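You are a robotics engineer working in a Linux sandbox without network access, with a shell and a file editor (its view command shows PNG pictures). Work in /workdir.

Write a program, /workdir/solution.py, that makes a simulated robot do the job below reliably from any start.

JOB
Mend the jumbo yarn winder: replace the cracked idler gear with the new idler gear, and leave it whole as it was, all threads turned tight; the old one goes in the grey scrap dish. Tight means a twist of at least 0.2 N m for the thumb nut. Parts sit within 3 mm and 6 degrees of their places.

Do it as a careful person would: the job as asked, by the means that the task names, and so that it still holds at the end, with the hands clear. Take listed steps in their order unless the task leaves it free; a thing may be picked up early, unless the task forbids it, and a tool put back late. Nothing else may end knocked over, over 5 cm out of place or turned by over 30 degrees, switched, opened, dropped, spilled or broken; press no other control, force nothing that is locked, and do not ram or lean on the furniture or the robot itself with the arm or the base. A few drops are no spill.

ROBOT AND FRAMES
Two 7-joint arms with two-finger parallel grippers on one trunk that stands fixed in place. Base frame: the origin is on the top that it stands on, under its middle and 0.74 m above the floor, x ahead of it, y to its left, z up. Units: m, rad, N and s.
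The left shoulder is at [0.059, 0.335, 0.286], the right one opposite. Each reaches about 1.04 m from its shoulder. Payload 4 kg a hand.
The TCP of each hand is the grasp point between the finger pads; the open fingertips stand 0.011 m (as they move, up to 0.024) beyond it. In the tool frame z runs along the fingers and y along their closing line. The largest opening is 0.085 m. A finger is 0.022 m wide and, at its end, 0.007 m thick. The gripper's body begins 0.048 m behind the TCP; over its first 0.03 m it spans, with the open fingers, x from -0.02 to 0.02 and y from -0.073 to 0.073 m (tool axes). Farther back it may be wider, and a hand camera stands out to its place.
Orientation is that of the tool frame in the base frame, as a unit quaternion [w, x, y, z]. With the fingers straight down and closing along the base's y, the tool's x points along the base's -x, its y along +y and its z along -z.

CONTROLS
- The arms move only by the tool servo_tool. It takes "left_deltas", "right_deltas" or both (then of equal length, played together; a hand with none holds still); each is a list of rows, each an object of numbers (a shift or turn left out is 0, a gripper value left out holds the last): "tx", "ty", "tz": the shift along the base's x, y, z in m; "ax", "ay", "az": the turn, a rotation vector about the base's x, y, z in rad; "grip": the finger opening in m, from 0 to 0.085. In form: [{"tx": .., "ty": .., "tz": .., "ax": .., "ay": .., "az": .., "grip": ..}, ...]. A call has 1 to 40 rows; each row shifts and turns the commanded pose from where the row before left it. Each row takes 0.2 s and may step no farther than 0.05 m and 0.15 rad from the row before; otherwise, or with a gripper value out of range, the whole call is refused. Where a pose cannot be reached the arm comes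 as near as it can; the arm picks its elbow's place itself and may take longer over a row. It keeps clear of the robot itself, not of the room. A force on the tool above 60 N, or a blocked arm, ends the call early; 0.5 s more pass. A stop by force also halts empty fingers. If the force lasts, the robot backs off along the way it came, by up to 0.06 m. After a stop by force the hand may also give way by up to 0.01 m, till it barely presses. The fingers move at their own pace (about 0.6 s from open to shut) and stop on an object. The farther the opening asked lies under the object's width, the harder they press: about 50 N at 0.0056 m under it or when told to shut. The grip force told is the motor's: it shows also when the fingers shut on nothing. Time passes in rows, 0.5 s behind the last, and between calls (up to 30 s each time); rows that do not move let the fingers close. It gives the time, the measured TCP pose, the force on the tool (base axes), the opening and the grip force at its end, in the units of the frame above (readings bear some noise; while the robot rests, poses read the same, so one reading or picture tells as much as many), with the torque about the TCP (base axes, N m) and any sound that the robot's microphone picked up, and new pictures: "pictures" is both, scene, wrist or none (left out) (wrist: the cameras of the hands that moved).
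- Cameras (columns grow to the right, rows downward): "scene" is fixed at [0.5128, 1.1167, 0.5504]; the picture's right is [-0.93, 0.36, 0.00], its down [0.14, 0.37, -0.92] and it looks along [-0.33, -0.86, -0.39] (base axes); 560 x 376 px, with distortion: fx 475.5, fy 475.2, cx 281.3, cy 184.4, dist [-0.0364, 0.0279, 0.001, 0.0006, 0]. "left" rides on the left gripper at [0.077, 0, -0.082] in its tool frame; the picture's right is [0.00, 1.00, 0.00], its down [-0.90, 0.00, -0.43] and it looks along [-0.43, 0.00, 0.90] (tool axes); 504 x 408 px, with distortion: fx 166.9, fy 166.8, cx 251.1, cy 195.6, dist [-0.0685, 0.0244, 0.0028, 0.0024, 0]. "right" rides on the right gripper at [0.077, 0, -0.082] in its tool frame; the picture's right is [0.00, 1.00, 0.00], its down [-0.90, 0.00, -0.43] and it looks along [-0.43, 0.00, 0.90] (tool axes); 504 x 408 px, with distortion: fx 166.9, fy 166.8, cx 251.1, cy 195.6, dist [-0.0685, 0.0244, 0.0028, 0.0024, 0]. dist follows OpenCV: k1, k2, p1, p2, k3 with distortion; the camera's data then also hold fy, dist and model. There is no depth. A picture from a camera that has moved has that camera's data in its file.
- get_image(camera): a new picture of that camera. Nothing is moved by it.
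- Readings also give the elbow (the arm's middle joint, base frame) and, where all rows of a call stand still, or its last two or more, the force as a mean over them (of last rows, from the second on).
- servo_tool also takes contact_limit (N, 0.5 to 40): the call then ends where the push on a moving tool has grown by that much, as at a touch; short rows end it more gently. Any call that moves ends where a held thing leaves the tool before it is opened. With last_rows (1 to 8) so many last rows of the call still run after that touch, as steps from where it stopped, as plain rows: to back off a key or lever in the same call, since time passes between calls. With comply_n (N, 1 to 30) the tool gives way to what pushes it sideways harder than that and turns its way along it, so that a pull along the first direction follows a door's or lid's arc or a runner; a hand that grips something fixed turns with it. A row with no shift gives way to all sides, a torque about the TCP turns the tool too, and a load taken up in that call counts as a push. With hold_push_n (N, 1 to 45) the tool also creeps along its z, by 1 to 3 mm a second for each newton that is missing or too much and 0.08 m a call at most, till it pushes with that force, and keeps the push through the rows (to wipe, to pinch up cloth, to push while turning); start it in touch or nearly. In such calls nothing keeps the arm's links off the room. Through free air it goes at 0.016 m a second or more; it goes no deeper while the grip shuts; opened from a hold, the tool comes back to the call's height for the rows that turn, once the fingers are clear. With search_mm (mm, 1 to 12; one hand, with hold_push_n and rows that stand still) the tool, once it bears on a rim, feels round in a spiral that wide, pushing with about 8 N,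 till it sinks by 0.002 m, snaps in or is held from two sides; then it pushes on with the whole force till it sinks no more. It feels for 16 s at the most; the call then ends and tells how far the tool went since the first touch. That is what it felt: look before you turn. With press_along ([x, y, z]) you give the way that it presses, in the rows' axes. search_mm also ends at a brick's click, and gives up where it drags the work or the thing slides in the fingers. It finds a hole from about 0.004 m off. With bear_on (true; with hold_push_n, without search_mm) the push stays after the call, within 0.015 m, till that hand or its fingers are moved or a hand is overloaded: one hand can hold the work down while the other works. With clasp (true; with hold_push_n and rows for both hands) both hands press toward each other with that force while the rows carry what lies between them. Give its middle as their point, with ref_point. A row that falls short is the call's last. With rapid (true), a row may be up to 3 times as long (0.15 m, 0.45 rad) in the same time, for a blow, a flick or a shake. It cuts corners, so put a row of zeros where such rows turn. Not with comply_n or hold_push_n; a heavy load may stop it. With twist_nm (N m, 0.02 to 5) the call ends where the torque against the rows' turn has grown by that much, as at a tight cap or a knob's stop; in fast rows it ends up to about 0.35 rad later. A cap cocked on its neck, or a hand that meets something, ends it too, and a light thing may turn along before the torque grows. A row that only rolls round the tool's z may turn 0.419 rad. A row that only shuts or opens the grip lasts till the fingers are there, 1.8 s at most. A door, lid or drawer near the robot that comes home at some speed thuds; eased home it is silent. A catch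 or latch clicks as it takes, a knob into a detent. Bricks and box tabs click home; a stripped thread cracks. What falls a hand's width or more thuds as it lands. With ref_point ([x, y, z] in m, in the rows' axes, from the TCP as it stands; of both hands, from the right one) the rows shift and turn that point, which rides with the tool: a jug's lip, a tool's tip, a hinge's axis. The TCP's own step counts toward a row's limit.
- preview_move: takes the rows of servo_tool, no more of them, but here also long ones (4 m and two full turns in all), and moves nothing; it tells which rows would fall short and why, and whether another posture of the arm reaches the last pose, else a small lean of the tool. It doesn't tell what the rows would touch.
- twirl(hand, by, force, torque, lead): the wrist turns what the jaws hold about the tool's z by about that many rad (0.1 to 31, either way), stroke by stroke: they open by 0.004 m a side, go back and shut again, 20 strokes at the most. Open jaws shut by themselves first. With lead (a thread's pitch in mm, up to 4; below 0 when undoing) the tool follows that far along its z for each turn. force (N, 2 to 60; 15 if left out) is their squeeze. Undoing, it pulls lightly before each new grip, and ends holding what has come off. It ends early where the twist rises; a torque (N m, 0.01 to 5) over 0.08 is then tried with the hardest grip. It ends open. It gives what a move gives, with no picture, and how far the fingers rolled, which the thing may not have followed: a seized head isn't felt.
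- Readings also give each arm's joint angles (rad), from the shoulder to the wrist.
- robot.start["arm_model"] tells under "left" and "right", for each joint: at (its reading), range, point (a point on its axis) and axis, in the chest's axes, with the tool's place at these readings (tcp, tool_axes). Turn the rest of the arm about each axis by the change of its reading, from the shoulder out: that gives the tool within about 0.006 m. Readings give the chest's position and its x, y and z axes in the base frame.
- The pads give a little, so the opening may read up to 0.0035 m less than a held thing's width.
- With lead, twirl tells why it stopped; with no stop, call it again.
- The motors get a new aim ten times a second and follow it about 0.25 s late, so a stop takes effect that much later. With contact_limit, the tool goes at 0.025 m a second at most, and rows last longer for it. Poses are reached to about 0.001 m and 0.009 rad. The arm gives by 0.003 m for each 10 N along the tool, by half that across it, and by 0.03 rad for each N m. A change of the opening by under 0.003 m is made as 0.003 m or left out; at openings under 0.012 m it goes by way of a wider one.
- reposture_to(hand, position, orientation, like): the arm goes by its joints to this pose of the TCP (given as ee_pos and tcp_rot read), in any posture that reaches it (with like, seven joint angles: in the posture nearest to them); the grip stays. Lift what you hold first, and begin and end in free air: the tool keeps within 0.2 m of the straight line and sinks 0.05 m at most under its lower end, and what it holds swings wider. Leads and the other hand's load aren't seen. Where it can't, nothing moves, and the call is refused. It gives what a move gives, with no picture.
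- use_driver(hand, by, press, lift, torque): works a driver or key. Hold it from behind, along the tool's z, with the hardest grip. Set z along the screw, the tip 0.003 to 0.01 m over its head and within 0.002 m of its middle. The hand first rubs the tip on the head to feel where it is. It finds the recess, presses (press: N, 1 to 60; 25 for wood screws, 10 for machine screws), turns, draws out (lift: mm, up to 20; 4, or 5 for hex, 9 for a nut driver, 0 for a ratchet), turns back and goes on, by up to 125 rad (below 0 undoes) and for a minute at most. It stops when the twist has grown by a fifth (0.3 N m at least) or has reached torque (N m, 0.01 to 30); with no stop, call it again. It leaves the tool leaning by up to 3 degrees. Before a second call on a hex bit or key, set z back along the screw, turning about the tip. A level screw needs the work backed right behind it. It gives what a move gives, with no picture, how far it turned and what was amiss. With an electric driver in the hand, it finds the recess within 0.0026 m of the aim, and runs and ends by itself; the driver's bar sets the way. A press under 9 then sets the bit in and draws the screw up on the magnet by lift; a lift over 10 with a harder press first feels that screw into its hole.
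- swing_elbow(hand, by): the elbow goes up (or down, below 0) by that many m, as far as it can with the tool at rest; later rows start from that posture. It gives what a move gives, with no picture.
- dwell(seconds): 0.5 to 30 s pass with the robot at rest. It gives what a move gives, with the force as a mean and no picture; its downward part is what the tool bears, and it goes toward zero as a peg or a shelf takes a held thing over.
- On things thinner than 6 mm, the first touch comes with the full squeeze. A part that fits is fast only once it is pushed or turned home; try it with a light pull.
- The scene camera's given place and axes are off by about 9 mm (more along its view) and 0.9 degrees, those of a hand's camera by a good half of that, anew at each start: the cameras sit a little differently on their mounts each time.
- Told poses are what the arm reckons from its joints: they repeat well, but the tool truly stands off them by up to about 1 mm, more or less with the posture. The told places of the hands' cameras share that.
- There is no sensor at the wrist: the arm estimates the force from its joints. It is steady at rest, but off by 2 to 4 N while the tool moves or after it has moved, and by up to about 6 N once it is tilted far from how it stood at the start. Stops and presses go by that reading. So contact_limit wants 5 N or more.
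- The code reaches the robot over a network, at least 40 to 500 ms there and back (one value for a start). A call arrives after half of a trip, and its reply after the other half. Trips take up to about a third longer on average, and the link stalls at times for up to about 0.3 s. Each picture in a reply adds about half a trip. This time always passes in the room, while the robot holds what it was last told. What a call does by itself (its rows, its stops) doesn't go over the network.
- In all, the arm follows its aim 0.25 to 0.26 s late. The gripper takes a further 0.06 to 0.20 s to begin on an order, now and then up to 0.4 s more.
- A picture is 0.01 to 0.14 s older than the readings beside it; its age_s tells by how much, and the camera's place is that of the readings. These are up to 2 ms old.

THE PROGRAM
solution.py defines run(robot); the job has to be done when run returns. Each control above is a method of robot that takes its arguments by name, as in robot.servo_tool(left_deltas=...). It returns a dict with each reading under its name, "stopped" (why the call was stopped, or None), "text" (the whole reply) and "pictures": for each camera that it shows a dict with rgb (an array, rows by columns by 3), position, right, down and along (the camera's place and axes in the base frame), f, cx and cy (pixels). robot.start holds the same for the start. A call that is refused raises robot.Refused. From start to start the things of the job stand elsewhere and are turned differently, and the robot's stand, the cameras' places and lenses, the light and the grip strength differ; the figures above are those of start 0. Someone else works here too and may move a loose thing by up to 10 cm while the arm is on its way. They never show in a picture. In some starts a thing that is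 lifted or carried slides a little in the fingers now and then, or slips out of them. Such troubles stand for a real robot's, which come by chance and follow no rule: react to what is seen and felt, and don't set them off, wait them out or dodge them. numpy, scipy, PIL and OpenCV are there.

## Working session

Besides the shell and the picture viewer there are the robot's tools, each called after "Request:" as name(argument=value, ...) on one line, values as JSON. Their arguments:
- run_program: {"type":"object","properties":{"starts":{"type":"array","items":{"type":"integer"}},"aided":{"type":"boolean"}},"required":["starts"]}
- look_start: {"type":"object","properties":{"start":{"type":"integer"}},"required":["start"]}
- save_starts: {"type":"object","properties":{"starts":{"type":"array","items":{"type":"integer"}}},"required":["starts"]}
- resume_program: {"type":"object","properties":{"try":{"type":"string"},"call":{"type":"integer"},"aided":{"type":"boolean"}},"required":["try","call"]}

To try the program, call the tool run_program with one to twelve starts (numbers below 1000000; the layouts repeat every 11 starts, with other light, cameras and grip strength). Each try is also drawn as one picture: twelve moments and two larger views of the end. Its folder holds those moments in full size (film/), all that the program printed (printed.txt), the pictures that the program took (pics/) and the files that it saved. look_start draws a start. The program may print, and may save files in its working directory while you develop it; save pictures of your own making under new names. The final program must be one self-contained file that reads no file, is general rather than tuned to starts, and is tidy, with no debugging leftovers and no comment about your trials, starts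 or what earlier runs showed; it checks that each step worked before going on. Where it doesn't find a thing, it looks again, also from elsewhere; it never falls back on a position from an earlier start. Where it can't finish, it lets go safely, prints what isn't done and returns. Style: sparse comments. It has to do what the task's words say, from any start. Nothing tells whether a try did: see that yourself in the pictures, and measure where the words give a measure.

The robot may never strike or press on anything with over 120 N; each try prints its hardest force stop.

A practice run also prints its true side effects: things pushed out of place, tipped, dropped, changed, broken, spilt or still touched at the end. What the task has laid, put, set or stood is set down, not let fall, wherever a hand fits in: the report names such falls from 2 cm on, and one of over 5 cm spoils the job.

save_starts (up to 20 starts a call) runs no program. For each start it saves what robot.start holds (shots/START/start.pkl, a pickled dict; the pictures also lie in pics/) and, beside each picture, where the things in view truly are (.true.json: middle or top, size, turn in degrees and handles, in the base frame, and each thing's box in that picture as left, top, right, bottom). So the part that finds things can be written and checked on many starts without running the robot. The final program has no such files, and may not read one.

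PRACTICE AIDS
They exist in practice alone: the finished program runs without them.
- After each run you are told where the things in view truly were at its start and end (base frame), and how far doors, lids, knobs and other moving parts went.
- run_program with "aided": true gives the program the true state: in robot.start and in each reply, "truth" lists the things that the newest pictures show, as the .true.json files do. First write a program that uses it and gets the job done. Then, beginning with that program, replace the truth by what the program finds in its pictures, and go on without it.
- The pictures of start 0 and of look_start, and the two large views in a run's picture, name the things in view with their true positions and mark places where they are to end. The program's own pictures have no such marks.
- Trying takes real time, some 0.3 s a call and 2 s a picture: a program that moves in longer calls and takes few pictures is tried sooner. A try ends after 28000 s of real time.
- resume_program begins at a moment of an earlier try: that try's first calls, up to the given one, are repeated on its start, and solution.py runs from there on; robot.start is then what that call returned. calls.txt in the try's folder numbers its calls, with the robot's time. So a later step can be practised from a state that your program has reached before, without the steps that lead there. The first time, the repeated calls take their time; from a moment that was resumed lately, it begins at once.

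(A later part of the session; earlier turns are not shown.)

```bash
cd /workdir && cat src/e_job.py; cat dev/hooks.py; cat dev/build.sh
```

```text
# ---------------------------------------------------------------- the job

HIGH = 0.31
HOVER = 0.06
STROKE, THREAD_PITCH = 5.0, 0.001
ON_TABLE = (0.01, 0.01, 0.0005, 0, 0, 0.2)


class Job:
    def __init__(self, robot):
        self.robot = robot
        self.arms = [Arm(robot, hand) for hand in ('left', 'right')]
        self.arm, self.bench = None, Bench()
        self.frame, self.crank, self.spindle = Thing('frame', FRAME), Thing('crank', CRANK), Thing('spindle', SPINDLE)
        self.dish = Thing('scrap dish', DISH)
        self.head = Part('winding head', HEAD, HEAD_SEAT, 1, (0.0155, 0, 0.087), 0.0325, 0.016)
        self.nuts = [Part('thumb nut', NUT, seat, 16, (0, 0, 0.0275), 0.027, 0.008) for seat in NUT_SEATS]
        self.bridge = Part('gear bridge', BRIDGE, BRIDGE_SEAT, 1, (0.031, 0, 0.0255), 0.03, 0.029)
        self.old, self.new = (Part(name, shape, GEAR_SEAT, 13, (0, 0, 0.041), 0.0236, 0.038)
                              for name, shape in (('cracked gear', OLD_GEAR), ('new gear', NEW_GEAR)))
        self.parts = [self.head, *self.nuts, self.bridge, self.old, self.new]
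        self.held, self.hold = None, None

    def things(self, *but):
        return [thing for thing in (self.frame, self.crank, self.spindle, self.dish, *self.parts)
                if thing.T is not None and thing not in but]

    # ---- moving

    def move(self, *targets, **options):
        arrived = self.arm.move(*targets, **options)
        if self.held:
            self.held.T = self.arm.T @ self.hold
            if self.arm.opening < self.held.width - 0.005:
                part, self.held = self.held, None
                raise Dropped(part)
        return arrived

    def travel(self, goal, grip=None):
        """Go to goal over whatever stands in the way."""
        arm = self.arm
        body = hand_cloud(max(arm.opening, grip or 0))
        if self.held:
            body = np.vstack([body, apply(self.hold, self.held.cloud)])
        terrain = self.bench.terrain(self.things(self.held), 0.015)
        route = arm.route(goal)
        levels = np.array([T[2, 3] for T in route])
        needed = levels + [(0.012 if self.held else 0.025) - self.bench.clearance(terrain, apply(T, body)) for T in route]
        for k, T in enumerate(route):
            wrist = apply(T, WRIST) - arm.shoulder
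            needed[k] = max(needed[k], levels[k] - wrist[2] + np.sqrt(max(NEAREST ** 2 - norm(wrist[:2]) ** 2, 0)))
        needed[[0, -1]] = np.maximum(needed, levels)[[0, -1]]
        if not self.held:
            needed = np.maximum(needed, levels)
        apart = np.abs(np.subtract.outer(*[np.arange(len(route))] * 2))
        lifts = (needed - 0.02 * np.maximum(apart - 1, 0)).max(1) - levels
        path = [raised(T, lift) for T, lift in zip(route, lifts)]
        if not self.move(path[0], *path, path[-1], goal, step=0.04, grip=grip):
            raise Failed('the arm was stopped on its way')

    def ease(self, goal, step=0.004, limit=8):
        """A guarded move; gives by how much it ended short of goal."""
        self.move(goal, step=step, contact_limit=limit)
        return norm(self.arm.T[:3, 3] - goal[:3, 3])

    def let_go(self):
        part, self.held = self.held, None
        self.arm.grip(part.width + 0.012)
        self.move(raised(self.arm.aim, 0.02), step=0.005)

    # ---- finding things

    def look_down(self, point, height, twist=None):
        """A picture with the camera above point."""
        yaw = self.arm.bearing(point) + (np.clip(self.arm.twist_now(), -2.4, 2.4) if twist is None else twist)
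        spot = np.r_[point[:2], height] - 0.04 * heading(yaw)
        self.travel(self.arm.leaned(upright(*spot, yaw), spot), None if self.held else OPEN)
        return self.arm.look()

    def find_winder(self):
        views = [View(self.robot.start['pictures']['scene'], np.zeros(6))] + [arm.first_view for arm in self.arms]
        best = 0.0, None
        for bearing in (None, 0.0, 0.8, 1.5):
            if bearing is not None:
                for arm in self.arms:
                    outward = bearing * np.sign(arm.shoulder[1])
                    arm.move(*arm.route(upright(*(arm.shoulder + 0.35 * heading(outward))[:2], 0.42, outward)))
                views = [arm.look() for arm in self.arms]
            for spot in patches(views, 'white', 0.055, 0.035, (0.3, 0), 0.9, count=12):
                guesses = turns(spot, 1, np.pi / 18, inv(CRANK_SEAT))
                best = max(best, search(SKETCH, views, guesses, span=0.024, gap=4), key=lambda found: found[0])
            if best[0] > 0.35:
                break
        if best[0] < 0.2:
            raise Failed('the winder was not found')
        return best[1]

    def place_winder(self, T):
        for thing, seat in ((self.frame, flat()), (self.crank, CRANK_SEAT), (self.spindle, SPINDLE_SEAT)):
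            thing.T = T @ seat
        for part in self.parts[:-1]:
            part.T, part.seated = T @ part.seat, True

    def calibrate(self, views, reaches):
        """Fit the winder's place and the hand camera's mount together."""
        rigid = [self.frame, self.crank] + [part for part in (self.bridge, *self.nuts) if part.seated]
        riders = [self.spindle] + [part for part in self.parts if part.seated and part not in rigid]
        before = self.frame.T
        share = fit(rigid, views, (0.01, 0.01, 0, 0, 0, 0.05), self.things(*rigid), reaches, calibrate=True)
        for thing in riders:
            thing.T = self.frame.T @ inv(before) @ thing.T
        return share

    def survey(self):
        guess = self.find_winder()
        self.arm, idle = sorted(self.arms, key=lambda arm: norm(guess[:3, 3] - arm.shoulder))
        outward = np.sign(idle.shoulder[1]) * np.pi / 3
        aside = (idle.shoulder + 0.3 * heading(outward))[:2]
        idle.move(*idle.route(upright(*aside, 0.45, outward + np.clip(idle.twist_now(), -2, 2))), step=0.045)
        self.bench.clutter[:] = Bench.TALLEST
        first = np.sign(self.arm.twist_now()) or 1
        self.views = [self.look_down(guess[:3, 3], HIGH, first * twist) for twist in (2.35, 0.8, -0.8, -2.35)]
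        nearby = [guess @ flat(yaw=yaw) for yaw in np.radians(np.arange(-12, 13, 3))]
        sketch = Thing('winder', SKETCH, search(SKETCH, self.views, nearby, span=0.024, gap=4)[1])
        if sketch.T is None:
            raise Failed('the winder was not found')
        fit([sketch], self.views, (0.01, 0.01, 0, 0, 0, 0.05), reaches=(10, 8, 6, 4, 3), calibrate=True)
        self.place_winder(sketch.T)
        self.spot(self.head, self.views, span=0)
        self.spindle.T = raised(self.head.T, -self.head.T[2, 3])
        self.phase(self.crank, 30, self.views)
        if self.calibrate(self.views, (3, 2, 2, 1.5)) < 0.4:
            raise Failed('the winder does not look as it should')
        for thing in (self.new, self.dish):
            self.spot(thing, self.views, span=0.6, centre=guess[:3, 3])
        self.bench.survey(self.views + [arm.first_view for arm in self.arms], self.things())
        for thing in (self.new, self.dish):
            if thing.T is None:
                self.hunt(thing, guess[:3, 3])

    def phase(self, wheel, teeth, views):
        """Measure how a wheel is turned on its pin."""
        guesses = [wheel.T @ flat(yaw=share * 2 * np.pi / teeth) for share in np.linspace(-0.5, 0.5, 9)[:-1]]
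        best = search(wheel.shape, views, guesses, self.things(wheel), span=0.001, gap=1.5)[1]
        if best is not None:
            wheel.T = wheel.T @ flat(yaw=yaw_of(inv(wheel.T) @ best))
            fit([wheel], views, (0.0003, 0.0003, 0, 0, 0, 0.1), self.things(wheel), (2, 1.5))

    def spot(self, thing, views, span, centre=None):
        """Find a thing standing within span of where it was last, in these pictures."""
        others = self.things(thing)
        centre = thing.T[:3, 3] if centre is None else centre
        level = centre[2] if getattr(thing, 'seated', False) else 0.0
        folds = getattr(thing, 'folds', 4)
        spots = [centre] if thing.T is not None else []
        if span:
            spots += list(patches(views, thing.paint, min(thing.radius, 0.05), min(thing.height, 0.03), centre, span, others))
        step = min(0.005 / thing.radius, 2 * np.pi / folds / 4) if thing.shape is not NUT else 7
        guesses = [T for spot in spots for T in turns((*spot[:2], level), folds, step)]
        score, T = search(thing.shape, views, guesses, others)
        if score < 0.25:
            return False
        trial = Thing(thing.name, thing.shape, T)
        if fit([trial], views, ON_TABLE, others) < 0.4:
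            return False
        thing.T = trial.T
        return True

    def hunt(self, thing, about):
        """Look for a thing from above, and from more places while it isn't found."""
        offsets = [np.zeros(3)] + [far * heading(way) for far in (0.12, 0.3) for way in np.arange(4) * np.pi / 2]
        for k, offset in enumerate(offsets):
            point = about + offset
            if point[0] > 0.1 and 0.15 < norm((point - self.arm.shoulder)[:2]) < 0.68:
                view = self.look_down(point, 0.2, (None, 1.5, -1.5)[k % 3])
                if self.spot(thing, [view], 0.3, point):
                    return
        raise Failed(f'the {thing.name} was not found')

    def confirm(self, thing):
        """Look whether a thing is where it should be; if it isn't, find it."""
        view, before = self.arm.look(), thing.T
        trial = Thing(thing.name, thing.shape, before)
        share = fit([trial], [view], ON_TABLE, self.things(thing), (6, 4, 3, 2, 1.5))
        if share > 0.5 and norm(trial.T[:3, 3] - before[:3, 3]) < 0.006:
            thing.T = trial.T
            return True
        if not self.spot(thing, [view], 0.15):
            self.hunt(thing, before[:3, 3])
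        return False

    def sight(self):
        """Measure the held part in the fingers; gives the picture, or None if the part has slid."""
        part, view = self.held, self.arm.look()
        part.T = view.tool @ self.hold
        spin = 0.1 if part.folds == 13 else 0.003
        trial = Thing(part.name, part.shape, part.T)
        share = fit([trial], [view], (0.003, 0.0007, 0.0004, 0.003, 0.01, spin), self.things(part), (3, 2, 1.5, 1.5),
                    view.tool @ flat(z=0.015))
        part.T, self.hold = trial.T, inv(view.tool) @ trial.T
        return view

    # ---- picking and placing

    def grasps(self, part):
        """The tool's poses in the part's frame, each side's from upright to ever more leaning."""
        for yaw in (np.pi, 0):
            yield [upright(*part.grasp, yaw) @ pose((0, 0, 0.024), (0, lean, 0)) @ flat(z=-0.024 - 0.011 * abs(lean))
                   for lean in sorted(np.radians(np.arange(-40, 41)), key=abs)]

    def plan_grasp(self, part, for_seat):
        """The best tool pose to take a part, and whether it can be put on its seat so."""
        arm, body = self.arm, hand_cloud(part.width + 0.014)
        terrain = self.bench.terrain(self.things(part), 0.005)
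        seat, options = self.frame.T @ part.seat, []
        for k in range(1 if part.seated else part.folds):
            T = part.T @ flat(yaw=2 * np.pi * k / part.folds)
            for side, leanings in enumerate(self.grasps(part)):
                usable = [G for G in leanings if arm.reaches(T @ G)]
                if part in self.nuts:
                    fitting = [G for G in usable[:1] if G is leanings[0]]
                else:
                    fitting = [G for G in usable if tilt_of(G @ FINGERS_DOWN) < 0.1 and arm.reaches(seat @ G)
                               and abs(arm.twist(seat @ G)) < 2.65]
                fits = bool(fitting) and for_seat
                for G in fitting[:1] if fits else usable[:1]:
                    twist = abs(arm.twist(T @ G))
                    points = apply(T @ G, body)
                    squeeze = 0 if part.seated else -min(0, self.bench.clearance(terrain, points[terrain[self.bench.index(points)] > 0] if (terrain[self.bench.index(points)] > 0).any() else points) - 0.005)
                    cost = (2 * (not fits) + 100 * squeeze + 3 * tilt_of(G @ FINGERS_DOWN) + 0.5 * side
                            + 0.1 * twist + 20 * max(0, twist - 2.65))
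                    options.append((cost, T, G, fits))
        if not options:
            raise Failed(f'the {part.name} is out of reach')
        _, part.T, G, fits = min(options, key=lambda option: option[0])
        return G, fits

    def pick(self, part, for_seat=False):
        """Take a part from where it stands; tells whether this grasp will do for putting it on its seat."""
        for _ in range(6):
            G, fits = self.plan_grasp(part, for_seat)
            self.travel(raised(part.T @ G, HOVER), part.width + 0.026 if part is self.head else part.width + 0.014)
            if not self.confirm(part):
                continue
            self.move(raised(part.T @ G, 0.04))
            if self.ease(part.T @ G) < 0.002:
                self.arm.grip(0)
                if abs(self.arm.opening - part.width) < 0.003:
                    self.held, self.hold = part, inv(G)
                    self.sight()
                    return fits
                self.arm.grip(part.width + 0.014)
            self.move(raised(self.arm.aim, HOVER), step=0.01)
        raise Failed(f'the {part.name} could not be gripped')

    def free_spot(self, part):
        """A bare place on the table for the held part: in easy reach, near its seat, with room for the hand."""
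        arm, bench = self.arm, self.bench
        others = self.things(part)
        tops = np.maximum(bench.heights(others), bench.clutter)
        loose = bench.heights([thing for thing in (self.dish, *self.parts)
                               if thing in others and not getattr(thing, 'seated', False)])
        radius = min(part.radius, 0.065)
        wide = 0.09 if part is self.head else 0.045
        lack = sum(np.maximum(0, need - bench.room(blocked)) for blocked, need in (
            (~bench.top, radius + 0.05), (tops > 0, radius + 0.025), (tops > 0.1, radius + 0.06), (loose > 0, radius + wide)))
        out = norm((bench.grid - arm.shoulder)[..., :2], axis=-1)
        cost = 20 * (lack + np.maximum(0, np.abs(out - 0.45) - 0.17)) + norm((bench.grid - self.frame.T[:3, 3]), axis=-1)
        cost[~bench.top | (tops > 0) | (bench.grid[..., 0] < 0.05)] = np.inf
        terrain, body = bench.terrain(others, 0.01), hand_cloud(part.width + 0.02)
        lean = inv(upright(0, 0, 0, tool_yaw(inv(self.hold)))) @ inv(self.hold)
        options = []
        for _ in range(12):
            k = np.unravel_index(cost.argmin(), cost.shape)
            spot, price = bench.grid[k], cost[k]
            cost[norm(bench.grid - spot, axis=-1) < 0.025] = np.inf
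            for twist in np.linspace(-2.4, 2.4, 9):
                T = flat(*spot, arm.bearing(spot) + twist - tool_yaw(inv(self.hold)))
                tool = T @ inv(self.hold)
                points = apply(tool, body)
                points = points[terrain[bench.index(points)] > 0]
                squeeze = max(0, 0.02 - bench.clearance(terrain, points)) if len(points) else 0
                if np.isfinite(price) and arm.reaches(tool):
                    options.append((price + 20 * squeeze + 0.01 * abs(twist - arm.twist_now()), T))
        if not options:
            raise Failed('there is no room on the table')
        return min(options, key=lambda option: option[0])[1]

    def set_down(self, goal):
        """Lower the held part till it bears, and open the hand."""
        part = self.held
        self.move(raised(goal, 0.012), step=0.015)
        self.ease(raised(goal, -0.008), 0.002, 6)
        if self.arm.T[2, 3] - goal[2, 3] > 0.003:
            self.ease(raised(goal, -0.008), 0.002, 8)
        self.let_go()
        part.T = flat(*part.T[:2, 3], 0, yaw_of(part.T))

    def park(self):
        part = self.held
        goal = self.free_spot(part) @ inv(self.hold)
        self.travel(raised(goal, 0.03))
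        self.sight()
        self.set_down(goal)
        self.move(raised(goal, HOVER))
        self.confirm(part)

    def fetch(self, part):
        """Take a part in a grasp that suits its seat, by way of a better place if need be."""
        for _ in range(3):
            fits = self.pick(part, for_seat=True)
            self.move(raised(self.arm.aim, 0.02), step=0.01)
            if fits:
                return
            self.park()
        raise Failed(f'no grasp of the {part.name} suits its seat')

    # ---- taking apart

    def lift_off(self, part):
        self.pick(part, for_seat=True)
        if self.ease(raised(self.arm.aim, part.rise + 0.005), 0.003, 20) > 0.003:
            raise Failed(f'the {part.name} does not come off')
        part.seated = False

    def over_stud(self, nut, height, twist):
        stud = apply(self.frame.T @ nut.seat, (0, 0, height))
        return self.arm.leaned(upright(*(stud + nut.grasp), self.arm.bearing(stud) + twist), stud + 0.011 * UP)

    def unscrew(self, nut):
        arm = self.arm
        self.travel(raised(self.over_stud(nut, 0, -STROKE / 2), 0.03), nut.width + 0.012)
        if self.ease(self.over_stud(nut, 0, -STROKE / 2)) > 0.003:
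            raise Failed('the hand does not get round a thumb nut')
        advance, height = THREAD_PITCH * STROKE / (2 * np.pi), 0.0
        for stroke in range(16):
            arm.grip(0)
            if abs(arm.opening - nut.width) > 0.003:
                raise Failed('a thumb nut is not in the fingers')
            arm.roll(STROKE, advance)
            height = min(height + advance, 0.006)
            if stroke >= 6:
                nut.T = raised(self.frame.T @ nut.seat, height)
                self.held, self.hold = nut, inv(arm.T) @ nut.T
                self.sight()
                low = arm.T
                if self.ease(raised(low, 0.008), 0.001, 8) < 0.002:
                    nut.seated = False
                    return
                self.move(low)
                self.held = None
            arm.grip(nut.width + 0.009)
            arm.roll(-STROKE)
            self.move(self.over_stud(nut, height, -STROKE / 2))
        raise Failed('a thumb nut does not come off')

    def scrap(self):
        """Lay the held gear in the dish."""
        arm, gear = self.arm, self.held
        for _ in range(4):
            centre = self.dish.T[:3, 3] + 0.003 * UP
            T = flat(*centre, arm.bearing(centre) + np.clip(arm.twist_now(), -1, 1) - tool_yaw(inv(self.hold)))
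            goal = arm.leaned(T @ inv(self.hold), centre)
            goal = raised(goal, centre[2] - apply(goal @ self.hold, gear.shape.corners)[:, 2].min())
            self.travel(raised(goal, 0.05))
            self.sight()
            if self.confirm(self.dish):
                break
        self.set_down(goal)
        self.move(raised(goal, HOVER))
        arm.look()

    # ---- putting together

    def aim_at_seat(self, seat):
        """The tool pose that brings the held part to a seat (winder's frame), from one picture of both."""
        view = self.sight()
        marks = [Thing(t.name, t.shape, t.T) for t in (self.frame, self.crank)]
        fit(marks, [view], (0.001, 0.001, 0.0005, 0.002, 0.002, 0.003), self.things(self.frame, self.crank), (3, 2, 1.5))
        return marks[0].T @ seat @ inv(self.hold)

    def insert(self, part, seat, tries):
        """Lower the held part onto its seat, trying again a little aside (mm) or turned (degrees) while it snags."""
        self.travel(raised(self.frame.T @ seat @ inv(self.hold), part.rise + 0.008))
        for x, y, yaw in tries:
            goal = self.aim_at_seat(seat @ flat(x / 1000, y / 1000, 0, np.radians(yaw)))
            self.move(raised(goal, part.rise + 0.005), step=0.002)
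            self.move(raised(goal, part.rise + 0.002), step=0.002)
            self.ease(raised(goal, -0.002), 0.0015, 7)
            if self.arm.T[2, 3] - goal[2, 3] < 0.002:
                self.let_go()
                part.T, part.seated = self.frame.T @ seat, True
                self.move(raised(goal, HOVER))
                self.confirm(part)
                return
            self.move(raised(goal, part.rise + 0.008), step=0.004)
        raise Failed(f'the {part.name} does not go onto its seat')

    def meshing_seat(self):
        """The idler's seat, turned so that its teeth pass between those of both neighbours."""
        crank, spindle = (yaw_of(inv(self.frame.T @ seat) @ wheel.T)
                          for wheel, seat in ((self.crank, CRANK_SEAT), (self.spindle, SPINDLE_SEAT)))
        return GEAR_SEAT @ flat(yaw=-np.angle(np.exp(30j * crank) + np.exp(10j * spindle)) / 13)

    def screw_on(self, nut):
        arm = self.arm
        nut_yaw = arm.bearing(apply(self.frame.T, nut.seat[:3, 3])) + STROKE / 2 - tool_yaw(inv(self.hold))
        seat = nut.seat @ flat(yaw=nut_yaw - yaw_of(self.frame.T))
        stud = apply(self.frame.T @ seat, (0, 0, 0.007))
        self.travel(raised(arm.leaned(self.frame.T @ raised(seat, 0.006) @ inv(self.hold), stud), 0.008))
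        advance = THREAD_PITCH * STROKE / (2 * np.pi)
        for x, y in [(0, 0), (0, 0), (1.2, 0), (-1.2, 0), (0, 1.2), (0, -1.2)]:
            goal = arm.leaned(self.aim_at_seat(seat @ flat(x / 1000, y / 1000, 0.006)), stud)
            self.move(raised(goal, 0.005), step=0.002)
            self.ease(raised(goal, -0.004), 0.001, 6)
            arm.roll(-STROKE, -advance)
            low = arm.T
            if self.ease(raised(low, 0.006), 0.001, 7) > 0.003:
                self.move(low)
                break
            arm.roll(STROKE, 0.002)
        else:
            raise Failed('a thumb nut does not catch its thread')
        self.held, nut.T, nut.seated = None, self.frame.T @ nut.seat, True
        for stroke in range(1, 7):
            arm.grip(nut.width + 0.009)
            arm.roll(STROKE)
            self.move(self.over_stud(nut, 0.006 - stroke * advance, STROKE / 2))
            arm.grip(nut.width - 0.002)
            arm.roll(-STROKE, -advance)
        arm.grip(nut.width + 0.009)
        arm.roll(STROKE * 0.75)
        self.move(self.over_stud(nut, 0.001, STROKE / 4))
        for torque in (0.3, 0.3, 0.22):
            if 'twist' in arm.twirl(by=10, lead=1000 * THREAD_PITCH, torque=torque):
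                break
        else:
            raise Failed('a thumb nut does not get tight')
        self.move(raised(arm.aim, 0.03), step=0.01)

    # ---- the steps

    def close_views(self):
        first = np.sign(self.arm.twist_now()) or 1
        return [self.look_down(self.frame.T[:3, 3], 0.14, first * twist) for twist in (2.35, 0.8, -0.8, -2.35)]

    def run(self):
        aside = [(0, 0, 0), (0, 0, 0), (1, 0, 0), (-1, 0, 0), (0, 1, 0), (0, -1, 0)]
        self.survey()
        self.lift_off(self.head)
        self.park()
        self.calibrate(self.close_views(), (3, 2, 1.5, 1.5))
        for nut in self.nuts:
            self.unscrew(nut)
            self.park()
        self.lift_off(self.bridge)
        self.park()
        self.lift_off(self.old)
        self.scrap()
        views = [self.look_down(self.frame.T[:3, 3], 0.12)]
        self.phase(self.crank, 30, views)
        self.phase(self.spindle, 10, views)
        self.fetch(self.new)
        self.insert(self.new, self.meshing_seat(), aside + [(0, 0, 7), (0, 0, -7)])
        self.fetch(self.bridge)
        self.insert(self.bridge, BRIDGE_SEAT, aside)
        for nut in self.nuts:
            self.fetch(nut)
            self.screw_on(nut)
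        views = [self.look_down(self.spindle.T[:3, 3], 0.12, twist) for twist in (-0.8, 0.8)]
        self.phase(self.spindle, 10, views)
        self.fetch(self.head)
        seat = flat(*HEAD_SEAT[:3, 3], yaw_of(inv(self.frame.T) @ self.spindle.T))
        self.insert(self.head, seat, [(0, 0, yaw) for yaw in (0, 4, -4, 8, -8)])
        self.move(raised(self.arm.aim, 0.08))


def run(robot):
    job = Job(robot)
    try:
        job.run()
    except Failed as reason:
        print('Not done:', reason)


# ======== dev hooks
import pickle, sys, traceback, time as _time
cv2.setNumThreads(1)
D = dict(n=0, depth=0, t=0.0, truth=[], job=None, calls=0, reply=None)
_log = open('log.txt', 'w')
def L(*a):
    _log.write('%6.1f c%d %s%s\n' % (D['t'], D['calls'], '  ' * D['depth'], ' '.join(str(x) for x in a))); _log.flush()
def P(T):
    if T is None: return 'None'
    up = T[2, 2] > 0
    return '(%.1f %.1f %.1f y%.1f t%.1f)' % (*(T[:3, 3] * 1e3), np.degrees(yaw_of(T) if up else tool_yaw(T)), np.degrees(tilt_of(T if up else T @ FINGERS_DOWN)))
def S(x):
    if isinstance(x, Thing): return x.name
    if isinstance(x, np.ndarray) and x.shape == (4, 4): return P(x)
    if isinstance(x, np.ndarray): return str(x.round(4))
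    if isinstance(x, View): return 'v%s' % getattr(x, 'n', '')
    if isinstance(x, (list, tuple)): return '[' + ','.join(S(y) for y in x[:5]) + (',..' if len(x) > 5 else '') + ']'
    if isinstance(x, float): return '%.4g' % x
    return str(x)
class Spy:
    def __init__(s, r): s.r = r; s.start = r.start; s.Refused = r.Refused
    def __getattr__(s, name):
        def call(**k):
            rep = getattr(s.r, name)(**k); D['calls'] += 1; D['t'] = rep.get('time', D['t'])
            if rep.get('truth'): D['truth'] = rep['truth']
            if name == 'get_image': D['pic'] = rep
            else:
                D['reply'] = rep
                h = k.get('hand') or ('left' if 'left_deltas' in k else 'right')
                T = pose(rep[h + '_ee_pos'], Rotation.from_quat(np.roll(rep[h + '_tcp_rot'], -1)).as_rotvec())
                txt = ' | '.join(l for l in rep['text'].split('\n') if not l.startswith(('left_', 'right_', 'chest', 'time', 'picture')) and 'joints allow' not in l)
                rows = k.get(h + '_deltas', [])
                L('.', name[:5], len(rows), {a: b for a, b in k.items() if not a.endswith('deltas') and a != 'hand'} or '', P(T), 'w%.1f' % (1e3 * rep[h + '_gripper_width']), 'g%.0f' % rep[h + '_grip_force'], 'F', rep[h + '_ft_force'], 'Tz', rep[h + '_wrist_torque'][2], 'q', np.round(rep[h + '_joint angles'], 2).tolist(), 'ez%.2f' % rep[h + '_elbow'][2], txt)
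            return rep
        return call
_look = Arm.look
def look(self):
    v = _look(self); v.n = D['n']; D['n'] += 1; j = D['job']
    pickle.dump(dict(pic=D['pic']['pictures'][self.hand], tool=v.tool, w=self.opening, mount=self.mount.copy(), truth=D['pic'].get('truth'), t=D['t'],
                     things=[(t.name, t.T, getattr(t, 'seated', None)) for t in j.things()], held=j.held and j.held.name, hold=j.hold), open('v%03d.pkl' % v.n, 'wb'))
    L('look', v.n, P(v.tool))
    return v
Arm.look = look
NAMES = {'winding head': 'winding head', 'thumb nut': 'thumb nut', 'gear bridge': 'gear bridge', 'cracked gear': 'cracked idler gear', 'new gear': 'idler gear', 'scrap dish': 'grey scrap dish', 'crank': 'crank wheel', 'spindle': 'spindle gear'}
def TR(t):
    c = [x for x in D['truth'] if x['name'] == NAMES.get(t.name) and 'centre' in x]
    if not c or t.T is None: return ''
    m = apply(t.T, (t.shape.corners.max(0) + t.shape.corners.min(0)) / 2)
    x = min(c, key=lambda x: norm(m - x['centre']))
    return 'TRUE d=%s y%.0f t%.0f' % (((m - x['centre']) * 1e3).round(1), x['yaw'], x['tilt'])
_fit = fit
def fit(things, views, *a, **k):
    b = P(things[0].T); r = _fit(things, views, *a, **k)
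    L('fit', things[0].name, S(views), b, '->', P(things[0].T), 'share %.2f' % r, TR(things[0]), 'mount %s' % (views[0].mount * 1e3).round(1) if k.get('calibrate') else '')
    return r
_search = search
def search(*a, **k):
    r = _search(*a, **k); L('search', len(a[2]), '%.2f' % r[0], P(r[1])); return r
def trace(name, f):
    def g(self, *a, **k):
        L('>', name, *[S(x) for x in a], k or ''); D['depth'] += 1
        if name in CHECKPOINTS: save(self, name)
        try: r = f(self, *a, **k)
        except BaseException as e: L('!!', name, repr(e)); raise
        finally: D['depth'] -= 1
        if r is not None: L('<', name, S(r), ('hold ' + S((self.hold[:3, 3] * 1e3).round(1)) + S(np.degrees(rotvec(self.hold @ FINGERS_DOWN @ flat(yaw=-yaw_of(self.hold @ FINGERS_DOWN))).round(1)))) if name == 'sight' and self.held else '')
        return r
    return g
CHECKPOINTS = ('lift_off', 'unscrew', 'fetch', 'insert', 'screw_on', 'scrap', 'park')
def save(j, name):
    pickle.dump(dict(top=j.bench.top, clutter=j.bench.clutter), open('bench.pkl', 'wb'))
for _n, _f in list(vars(Job).items()):
    if callable(_f) and _n not in ('__init__', 'things', 'move', 'grasps', 'run'): setattr(Job, _n, trace(_n, _f))
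_init = Job.__init__
def init(self, robot): D['job'] = self; _init(self, robot)
Job.__init__ = init
_run = run
def run(robot):
    pickle.dump(robot.start, open('start.pkl', 'wb'))
    try: _run(Spy(robot))
    finally: L('end', traceback.format_exc()); print('t', D['t'], 'looks', D['n'])
#!/bin/bash
cd /workdir; cat src/[a-z]_*.py > solution.py
[ "$1" = clean ] || cat dev/hooks.py >> solution.py
python3 -m py_compile solution.py; rm -rf __pycache__
```

Request:
run_program(starts=[0,1,4,3], aided=true)

```text
start 0: the program ran to its end; ended at 772 s after 356 calls; force stops 0; side effects: jw head is still touched; picture: runs/022_start0/film.png
truly, at the start (base frame, m): crank wheel middle [0.22, 0.45, 0.054], turned 90.0 degrees; spindle gear middle [0.22, 0.583, 0.05], turned 108.0 degrees; idler gear middle [0.165, 0.298, 0.014], turned -140.0 degrees; gear bridge middle [0.22, 0.561, 0.055], turned 90.0 degrees; winding head middle [0.22, 0.584, 0.125], turned 108.0 degrees; axle cap middle [0.22, 0.45, 0.051], turned 90.0 degrees; thumb nut middle [0.27, 0.537, 0.068], turned 90.0 degrees; thumb nut middle [0.17, 0.537, 0.068], turned 90.0 degrees; cracked idler gear middle [0.218, 0.537, 0.035], turned 90.0 degrees; grey scrap dish top [0.22, 0.16, 0.003], turned 90.0 degrees
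truly, at the end (base frame, m): crank wheel middle [0.22, 0.45, 0.054], turned 90.0 degrees; spindle gear middle [0.22, 0.583, 0.05], turned 107.0 degrees; idler gear middle [0.22, 0.537, 0.035], turned 145.0 degrees; gear bridge middle [0.219, 0.561, 0.055], turned 90.0 degrees; winding head middle [0.218, 0.584, 0.149], turned 173.0 degrees; axle cap middle [0.22, 0.45, 0.051], turned 90.0 degrees; thumb nut middle [0.27, 0.537, 0.068], turned 7.0 degrees; thumb nut middle [0.17, 0.537, 0.068], turned 121.0 degrees; cracked idler gear middle [0.221, 0.154, 0.018], turned 75.0 degrees; grey scrap dish top [0.22, 0.16, 0.003], turned 90.0 degrees
Not done: the winding head does not go onto its seat
t 771.6 looks 58

start 1: the program ran to its end; ended at 705 s after 321 calls; force stops 0; side effects: none; picture: runs/022_start1/film.png
truly, at the start (base frame, m): crank wheel middle [0.198, -0.368, 0.054], turned -45.0 degrees; spindle gear middle [0.292, -0.462, 0.05], turned -27.0 degrees; idler gear middle [0.43, -0.353, 0.014], turned 147.0 degrees; gear bridge middle [0.277, -0.446, 0.055], turned -45.0 degrees; winding head middle [0.293, -0.462, 0.125], turned -27.0 degrees; axle cap middle [0.198, -0.368, 0.051], turned -45.0 degrees; thumb nut middle [0.224, -0.464, 0.068], turned -45.0 degrees; thumb nut middle [0.295, -0.393, 0.068], turned -45.0 degrees; cracked idler gear middle [0.261, -0.428, 0.035], turned -45.0 degrees; grey scrap dish top [0.11, -0.169, 0.003], turned 128.0 degrees; winder leaflet middle [0.379, 0.018, 0.133], turned -38.0 degrees
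truly, at the end (base frame, m): crank wheel middle [0.198, -0.368, 0.054], turned -45.0 degrees; spindle gear middle [0.292, -0.462, 0.05], turned -28.0 degrees; idler gear middle [0.26, -0.429, 0.035], turned 94.0 degrees; gear bridge middle [0.277, -0.446, 0.055], turned -45.0 degrees; winding head middle [0.293, -0.462, 0.125], turned -30.0 degrees; axle cap middle [0.198, -0.368, 0.051], turned -45.0 degrees; thumb nut middle [0.224, -0.464, 0.068], turned 151.0 degrees; thumb nut middle [0.295, -0.393, 0.068], turned -152.0 degrees; cracked idler gear middle [0.109, -0.163, 0.018], turned 53.0 degrees; grey scrap dish top [0.11, -0.169, 0.003], turned 128.0 degrees
t 704.6 looks 50

start 4: the program ran to its end; ended at 436 s after 220 calls; force stops 0; side effects: none; picture: runs/022_start4/film.png
truly, at the start (base frame, m): crank wheel middle [0.22, 0.45, 0.054], turned 90.0 degrees; spindle gear middle [0.22, 0.583, 0.05], turned 108.0 degrees; idler gear middle [0.352, 0.373, 0.014], turned 50.0 degrees; gear bridge middle [0.22, 0.561, 0.055], turned 90.0 degrees; winding head middle [0.22, 0.584, 0.125], turned 108.0 degrees; axle cap middle [0.22, 0.45, 0.051], turned 90.0 degrees; thumb nut middle [0.27, 0.537, 0.068], turned 90.0 degrees; thumb nut middle [0.17, 0.537, 0.068], turned 90.0 degrees; cracked idler gear middle [0.218, 0.537, 0.035], turned 90.0 degrees; grey scrap dish top [0.274, 0.214, 0.003], turned -145.0 degrees; folded orange t-shirt middle [0.204, -0.143, 0.052], turned 90.0 degrees; grey scrap dish middle [0.274, 0.214, 0.011], turned -145.0 degrees
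truly, at the end (base frame, m): crank wheel middle [0.22, 0.45, 0.054], turned 90.0 degrees; spindle gear middle [0.22, 0.583, 0.05], turned 107.0 degrees; idler gear middle [0.22, 0.537, 0.035], turned -50.0 degrees; gear bridge middle [0.234, 0.12, 0.005], turned -1.0 degrees; winding head middle [0.065, 0.615, 0.062], turned 132.0 degrees; axle cap middle [0.22, 0.45, 0.051], turned 90.0 degrees; cracked idler gear middle [0.273, 0.212, 0.018], turned 93.0 degrees; grey scrap dish top [0.274, 0.214, 0.003], turned -145.0 degrees; grey scrap dish middle [0.274, 0.214, 0.011], turned -145.0 degrees; folded orange t-shirt middle [0.204, -0.143, 0.052], turned 90.0 degrees; folded orange t-shirt middle [0.202, -0.15, 0.031], turned 91.0 degrees; folded orange t-shirt middle [0.214, -0.144, 0.01], turned 89.0 degrees
Not done: the gear bridge could not be gripped
t 435.9 looks 40

start 3: the program ran to its end; ended at 785 s after 358 calls; force stops 0; side effects: jw head is still touched; picture: runs/022_start3/film.png
truly, at the start (base frame, m): crank wheel middle [0.47, 0.1, 0.054], turned 90.0 degrees; spindle gear middle [0.47, 0.233, 0.05], turned 108.0 degrees; idler gear middle [0.353, -0.029, 0.014], turned 66.0 degrees; gear bridge middle [0.47, 0.211, 0.055], turned 90.0 degrees; winding head middle [0.47, 0.234, 0.125], turned 108.0 degrees; axle cap middle [0.47, 0.1, 0.051], turned 90.0 degrees; thumb nut middle [0.52, 0.187, 0.068], turned 90.0 degrees; thumb nut middle [0.42, 0.187, 0.068], turned 90.0 degrees; cracked idler gear middle [0.468, 0.187, 0.035], turned 90.0 degrees; grey scrap dish top [0.47, -0.19, 0.003], turned 90.0 degrees; winder leaflet middle [0.159, -0.019, 0.133], turned 90.0 degrees; grey scrap dish middle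 [0.47, -0.19, 0.011], turned 90.0 degrees
truly, at the end (base frame, m): crank wheel middle [0.47, 0.1, 0.054], turned 88.0 degrees; spindle gear middle [0.47, 0.233, 0.05], turned 103.0 degrees; idler gear middle [0.47, 0.187, 0.035], turned 41.0 degrees; gear bridge middle [0.47, 0.211, 0.055], turned 90.0 degrees; winding head middle [0.47, 0.233, 0.149], turned -158.0 degrees; axle cap middle [0.47, 0.1, 0.051], turned 90.0 degrees; thumb nut middle [0.52, 0.187, 0.068], turned -95.0 degrees; thumb nut middle [0.42, 0.187, 0.068], turned -5.0 degrees; cracked idler gear middle [0.468, -0.192, 0.018], turned 72.0 degrees; grey scrap dish top [0.47, -0.19, 0.003], turned 90.0 degrees; winder leaflet middle [0.154, -0.025, 0.133], turned 91.0 degrees
Not done: the winding head does not go onto its seat
t 785.4 looks 64
```

```bash
cd /workdir && for s in 0 3; do echo "=== $s"; grep -v -E '\. servo|search|> travel|look |> look_down|< look_down|> ease|over_stud|> plan_grasp|> sight|> free_spot|> let_go' runs/022_start$s/log.txt | grep -E -i 'head|spindle|< ease' | cut -c1-190 | awk '/> spot winding|head|spindle/ || c' | tail -40; done
```

```text
=== 0
  25.8 c9   > spot winding head [v0,v1,v2,v3] {'span': 0}
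  25.8 c9     fit winding head [v0,v1,v2,v3] (219.3 583.4 63.0 y-171.5 t0.0) -> (220.5 583.4 63.0 y-177.6 t0.0) share 0.51 TRUE d=[-0.5 -0.7 -0.3] y108 t0 
  25.8 c9 > lift_off winding head 
  25.8 c9   > pick winding head {'for_seat': True}
  39.0 c10     > confirm winding head 
  39.0 c11       fit winding head [v4] (220.5 583.3 63.0 y-177.6 t0.0) -> (219.2 581.6 63.0 y-175.1 t0.0) share 0.35 TRUE d=[-1.7 -2.4 -0.3] y108 t0 
  39.0 c11       > spot winding head [v4] 0.15 
  39.0 c11         fit winding head [v4] (217.5 580.3 63.0 y103.3 t0.0) -> (219.0 581.5 63.2 y104.6 t0.0) share 0.76 TRUE d=[-1.3 -1.5 -0.1] y108 t0 
  43.8 c12     > confirm winding head 
  43.8 c13       fit winding head [v5] (219.0 581.5 63.2 y104.6 t0.0) -> (219.3 583.0 63.2 y107.6 t0.0) share 0.64 TRUE d=[-1.  -0.1 -0.1] y108 t0 
  48.8 c17       fit winding head [v6] (218.6 584.0 64.6 y107.4 t0.4) -> (218.2 583.5 64.6 y107.4 t0.4) share 0.65 TRUE d=[-0.8  0.2  1.3] y108 t0 
  54.4 c20     fit winding head [v7] (60.0 620.8 30.7 y132.2 t0.2) -> (60.1 620.9 30.6 y132.2 t0.2) share 0.84 TRUE d=[-1.4  0.5  1.3] y133 t1 
  61.5 c25   > confirm winding head 
  61.5 c26     fit winding head [v8] (60.6 620.5 0.0 y132.4 t0.0) -> (60.5 620.7 0.2 y132.5 t0.0) share 1.00 TRUE d=[-1.1  0.4 -0.1] y133 t0 
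 380.1 c174 > phase spindle 10 [v30] 
 380.1 c174   fit spindle [v30] (221.0 583.3 0.0 y177.9 t0.0) -> (220.9 583.3 0.0 y179.1 t0.0) share 0.71 TRUE d=[ 0.9  0.3 -0. ] y108 t0 
 730.1 c323 > phase spindle 10 [v49,v50] 
 730.1 c323   fit spindle [v49,v50] (220.9 583.3 0.0 y179.1 t0.0) -> (220.9 583.3 0.0 y-178.9 t0.0) share 0.56 TRUE d=[ 0.9  0.3 -0. ] y108 t0 
 730.1 c323 > fetch winding head 
 730.1 c323   > pick winding head {'for_seat': True}
 736.2 c324     > confirm winding head 
 736.2 c325       fit winding head [v51] (60.5 620.7 0.2 y132.5 t0.0) -> (61.7 620.3 0.4 y132.7 t0.0) share 1.00 TRUE d=[0.  0.  0.1] y133 t0 
 740.9 c329       fit winding head [v52] (62.1 620.2 1.6 y132.5 t0.2) -> (62.0 620.5 1.4 y132.5 t0.3) share 0.96 TRUE d=[0.1 0.4 1.1] y133 t0 
 742.3 c330 > insert winding head (46.6 0.0 63.0 y91.5 t0.0) [[0,0,0],[0,0,4],[0,0,-4],[0,0,8],[0,0,-8]] 
 745.7 c332       fit winding head [v53] (219.7 583.1 87.4 y-178.9 t0.2) -> (219.7 583.0 87.4 y-178.9 t0.2) share 0.68 TRUE d=[-0.1  0.2  1.1] y-179 t0 
 750.8 c337       fit winding head [v54] (218.3 583.7 87.9 y-178.8 t0.6) -> (218.8 583.7 87.8 y-178.8 t0.5) share 0.70 TRUE d=[ 0.4 -0.3  1.6] y-179 t0 
 755.9 c342       fit winding head [v55] (218.1 583.4 88.0 y-174.7 t0.4) -> (218.3 583.4 87.9 y-174.7 t0.3) share 0.64 TRUE d=[0.7 0.4 0.7] y-175 t1 
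 760.9 c347       fit winding head [v56] (218.7 583.7 88.1 y177.3 t0.5) -> (218.8 583.7 88.1 y177.3 t0.5) share 0.71 TRUE d=[ 0.4 -0.3  1.8] y177 t1 
 766.3 c352       fit winding head [v57] (218.9 583.1 88.1 y-170.9 t0.4) -> (219.2 583.1 88.1 y-170.9 t0.3) share 0.61 TRUE d=[0.5 0.2 0.8] y-171 t1 
 771.6 c356   !! insert Failed('the winding head does not go onto its seat')
=== 3
  25.0 c9   > spot winding head [v0,v1,v2,v3] {'span': 0}
  25.0 c9     fit winding head [v0,v1,v2,v3] (469.2 232.8 63.0 y-153.3 t0.0) -> (468.3 232.3 63.0 y-155.4 t0.0) share 0.47 TRUE d=[-2.5 -2.  -0.3] y108 t0 
  75.5 c25 > lift_off winding head 
  75.5 c25   > pick winding head {'for_seat': True}
  82.1 c26     > confirm winding head 
  82.1 c27       fit winding head [v12] (468.3 232.3 63.0 y-155.4 t0.0) -> (464.7 229.0 63.0 y-156.9 t0.0) share 0.37 TRUE d=[-6.2 -5.4 -0.2] y108 t0 
  82.1 c27       > spot winding head [v12] 0.15 
  82.1 c27         fit winding head [v12] (465.3 232.3 63.0 y97.3 t0.0) -> (467.3 232.5 63.0 y102.4 t0.0) share 0.77 TRUE d=[-2.9 -0.6 -0.3] y108 t0 
  87.4 c28     > confirm winding head 
  87.4 c29       fit winding head [v13] (467.3 232.5 63.0 y102.4 t0.0) -> (469.8 232.9 63.0 y105.4 t0.0) share 0.75 TRUE d=[-0.5 -0.2 -0.3] y108 t0 
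  92.4 c33       fit winding head [v14] (470.3 232.7 63.4 y105.7 t0.2) -> (470.0 233.6 63.4 y105.7 t0.2) share 0.71 TRUE d=[-1.4  0.6  0.1] y108 t1 
  98.1 c36     fit winding head [v15] (489.9 410.0 30.6 y121.3 t0.1) -> (490.2 409.9 30.6 y121.3 t0.1) share 0.87 TRUE d=[-1.3  0.7  0.3] y124 t1 
 105.6 c41   > confirm winding head 
 105.6 c42     fit winding head [v16] (489.5 410.0 0.0 y121.3 t0.0) -> (489.7 409.3 0.1 y122.4 t0.0) share 0.98 TRUE d=[ 0.2  0.1 -0.1] y124 t0 
 423.6 c191 > phase spindle 10 [v40] 
 423.6 c191   fit spindle [v40] (468.7 232.2 0.0 y-159.9 t0.0) -> (468.7 232.2 0.0 y-160.3 t0.0) share 0.64 TRUE d=[-1.3 -0.8 -0. ] y108 t0 
 743.2 c325 > phase spindle 10 [v55,v56] 
 743.2 c325   fit spindle [v55,v56] (468.7 232.2 0.0 y-146.8 t0.0) -> (468.8 232.2 0.0 y-151.2 t0.0) share 0.88 TRUE d=[-1.2 -1.8 -0. ] y102 t0 
 743.2 c325 > fetch winding head 
 743.2 c325   > pick winding head {'for_seat': True}
 747.7 c326     > confirm winding head 
 747.7 c327       fit winding head [v57] (489.7 409.3 0.1 y122.4 t0.0) -> (489.8 408.0 0.2 y123.2 t0.0) share 0.99 TRUE d=[ 0.2 -1.3 -0. ] y124 t0 
 752.6 c331       fit winding head [v58] (490.5 407.7 -0.7 y122.9 t0.1) -> (489.6 408.7 -0.5 y122.9 t0.1) share 0.94 TRUE d=[-0.9 -0.5 -0.8] y124 t0 
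 754.0 c332 > insert winding head (46.6 0.0 63.0 y119.0 t0.0) [[0,0,0],[0,0,4],[0,0,-4],[0,0,8],[0,0,-8]] 
 758.2 c334       fit winding head [v59] (470.1 232.2 86.5 y-151.5 t0.2) -> (469.8 232.3 86.6 y-151.5 t0.2) share 0.70 TRUE d=[-0.9 -1.3 -0.7] y-151 t0 
 763.6 c339       fit winding head [v60] (470.5 231.6 87.0 y-151.5 t0.4) -> (470.5 231.6 87.0 y-151.5 t0.4) share 0.74 TRUE d=[-0.8 -0.7 -0.3] y-151 t1 
 768.9 c344       fit winding head [v61] (469.9 232.2 86.9 y-147.0 t0.1) -> (469.9 232.2 86.9 y-147.0 t0.1) share 0.68 TRUE d=[-0.9 -0.3 -0.4] y-146 t0 
 774.2 c349       fit winding head [v62] (469.8 232.2 86.2 y-155.4 t0.0) -> (469.8 232.2 86.2 y-155.4 t0.1) share 0.71 TRUE d=[-1.  -0.2 -1.1] y-155 t0 
 779.7 c354       fit winding head [v63] (470.5 232.7 86.3 y-143.1 t0.2) -> (470.5 232.7 86.3 y-143.1 t0.2) share 0.69 TRUE d=[-1.4 -0.8 -1. ] y-142 t0 
 785.4 c358   !! insert Failed('the winding head does not go onto its seat')
```

```bash
cd /workdir && grep -v -E 'search|> travel|> look_down|< look_down|> ease|over_stud|> sight|> free_spot|> let_go' runs/022_start4/log.txt | awk '/fetch gear bridge/{f=1} f' | cut -c1-230 | head -50
```

```text
 398.6 c190 > fetch gear bridge 
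 398.6 c190   > pick gear bridge {'for_seat': True}
 398.6 c190     > plan_grasp gear bridge True 
 398.6 c190     < plan_grasp [(31.0 0.0 25.5 y180.0 t0.0),True] 
 404.6 c191       . servo 25  (242.7 120.0 84.6 y179.5 t0.3) w44.4 g0 F [0.2, -0.6, 0.8] Tz -0.04 q [3.04, -0.95, 1.65, 2.38, 1.16, 1.09, 1.0] ez0.53 
 404.6 c191     > confirm gear bridge 
 404.6 c192       look 34 (242.6 119.7 85.1 y179.6 t0.1)
 404.6 c192       fit gear bridge [v34] (211.5 120.5 -0.0 y-0.8 t0.0) -> (211.0 120.4 -0.2 y-0.7 t0.0) share 0.94 TRUE d=[ 1.3  0.1 -0.2] y-1 t0 
 404.6 c192     < confirm True 
 405.6 c193     . servo 1  (243.0 119.9 65.1 y179.7 t0.4) w44.4 g0 F [1.9, -2.3, 1.6] Tz -0.07 q [3.06, -1.03, 1.67, 2.41, 1.26, 1.11, 0.92] ez0.51 
 406.3 c194       . servo 10 {'contact_limit': 8} (243.2 119.9 64.8 y179.7 t0.4) w44.4 g0 F [2.9, -2.8, 0.3] Tz -0.08 q [3.06, -1.03, 1.68, 2.41, 1.26, 1.11, 0.92] ez0.51 left hand out of reach, approached as far as the arm can: r
 406.3 c194     < ease 0.03952 
 408.1 c195     . servo 6  (243.7 119.8 125.0 y179.7 t0.3) w44.4 g0 F [1.5, -1.4, 0.2] Tz -0.24 q [2.96, -0.93, 1.48, 2.33, 1.03, 1.2, 1.06] ez0.54 
 408.1 c195     > plan_grasp gear bridge True 
 408.1 c195     < plan_grasp [(31.0 0.0 25.5 y180.0 t0.0),True] 
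 409.7 c196       . servo 5  (241.8 120.2 85.8 y179.1 t0.5) w44.4 g0 F [1.5, -1.2, 3.6] Tz -0.07 q [3.03, -0.99, 1.61, 2.38, 1.16, 1.13, 0.99] ez0.52 
 409.7 c196     > confirm gear bridge 
 409.7 c197       look 35 (241.9 119.9 86.3 y179.2 t0.4)
 409.7 c197       fit gear bridge [v35] (211.0 120.4 -0.2 y-0.7 t0.0) -> (211.3 120.2 -0.3 y-0.7 t0.0) share 0.98 TRUE d=[ 1.6 -0.1 -0.3] y-1 t0 
 409.7 c197     < confirm True 
 410.8 c198     . servo 1  (243.6 119.9 65.3 y179.5 t0.4) w44.4 g0 F [-0.2, -1.0, 2.8] Tz -0.16 q [3.06, -1.02, 1.68, 2.4, 1.26, 1.1, 0.92] ez0.51 
 411.6 c199       . servo 11 {'contact_limit': 8} (243.8 119.9 65.5 y179.8 t0.4) w44.4 g0 F [0.0, -1.1, 2.9] Tz -0.16 q [3.06, -1.02, 1.68, 2.4, 1.26, 1.1, 0.92] ez0.51 left hand out of reach, approached as far as the arm can: row
 411.6 c199     < ease 0.04028 
 413.4 c200     . servo 6  (243.9 119.8 126.1 y179.7 t0.6) w44.4 g0 F [1.4, -0.7, -1.2] Tz -0.03 q [2.96, -0.92, 1.48, 2.33, 1.03, 1.19, 1.07] ez0.54 
 413.4 c200     > plan_grasp gear bridge True 
 413.4 c200     < plan_grasp [(31.0 0.0 25.5 y180.0 t0.0),True] 
 415.3 c201       . servo 6  (241.6 119.6 85.2 y179.2 t0.5) w44.4 g0 F [1.3, -1.8, 0.9] Tz -0.14 q [3.03, -0.99, 1.62, 2.38, 1.16, 1.13, 0.99] ez0.52 
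 415.3 c201     > confirm gear bridge 
 415.3 c202       look 36 (242.2 119.1 85.5 y179.2 t0.4)
 415.3 c202       fit gear bridge [v36] (211.3 120.2 -0.3 y-0.7 t0.0) -> (211.5 120.1 -0.3 y-0.6 t0.0) share 0.90 TRUE d=[ 1.9 -0.1 -0.3] y-1 t0 
 415.3 c202     < confirm True 
 416.4 c203     . servo 1  (243.7 119.0 65.7 y179.7 t0.2) w44.4 g0 F [1.8, -3.0, 1.2] Tz -0.05 q [3.06, -1.02, 1.68, 2.4, 1.24, 1.1, 0.94] ez0.51 
 417.4 c204       . servo 11 {'contact_limit': 8} (244.9 120.4 62.2 y179.7 t0.2) w44.4 g0 F [0.5, -1.3, 1.5] Tz 0.0 q [3.06, -1.03, 1.69, 2.4, 1.26, 1.1, 0.94] ez0.51 left hand out of reach, approached as far as the arm can: row 2
 417.4 c204     < ease 0.03713 
 419.2 c205     . servo 6  (244.8 120.5 122.8 y179.7 t0.2) w44.4 g0 F [1.2, -1.4, -1.4] Tz 0.04 q [2.96, -0.93, 1.5, 2.33, 1.03, 1.19, 1.08] ez0.54 
 419.2 c205     > plan_grasp gear bridge True 
 419.2 c205     < plan_grasp [(31.0 0.0 25.5 y180.0 t0.0),True] 
 420.8 c206       . servo 5  (242.2 119.4 85.1 y179.2 t0.2) w44.4 g0 F [2.8, -2.3, 1.9] Tz -0.18 q [3.04, -0.98, 1.62, 2.38, 1.17, 1.12, 0.98] ez0.53 
 420.8 c206     > confirm gear bridge 
 420.8 c207       look 37 (242.3 119.3 85.3 y179.2 t0.3)
 420.8 c207       fit gear bridge [v37] (211.5 120.1 -0.3 y-0.6 t0.0) -> (211.4 120.3 -0.4 y-0.5 t0.0) share 0.92 TRUE d=[ 1.8  0.1 -0.4] y-1 t0 
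 420.8 c207     < confirm True 
 421.8 c208     . servo 1  (242.6 120.4 64.4 y179.2 t0.3) w44.4 g0 F [0.8, -0.8, 0.1] Tz -0.12 q [3.06, -1.08, 1.63, 2.41, 1.27, 1.18, 0.9] ez0.49 
 422.7 c209       . servo 10 {'contact_limit': 8} (244.6 119.6 61.3 y179.7 t0.6) w44.4 g0 F [0.6, -2.2, 0.1] Tz -0.02 q [3.06, -1.18, 1.56, 2.41, 1.3, 1.29, 0.86] ez0.45 left hand out of reach, approached as far as the arm can: ro
 422.7 c209     < ease 0.0363 
 424.5 c210     . servo 6  (244.8 120.1 121.9 y179.7 t0.7) w44.4 g0 F [2.3, -1.6, -0.3] Tz -0.16 q [2.99, -1.07, 1.38, 2.34, 1.09, 1.34, 0.97] ez0.49 
 424.5 c210     > plan_grasp gear bridge True 
 424.5 c210     < plan_grasp [(31.0 0.0 25.5 y180.0 t0.0),True] 
 426.1 c211       . servo 5  (241.8 120.0 84.3 y179.8 t0.2) w44.4 g0 F [2.0, -1.4, 1.3] Tz -0.12 q [3.05, -1.13, 1.5, 2.38, 1.21, 1.3, 0.89] ez0.47 
 426.1 c211     > confirm gear bridge 
```

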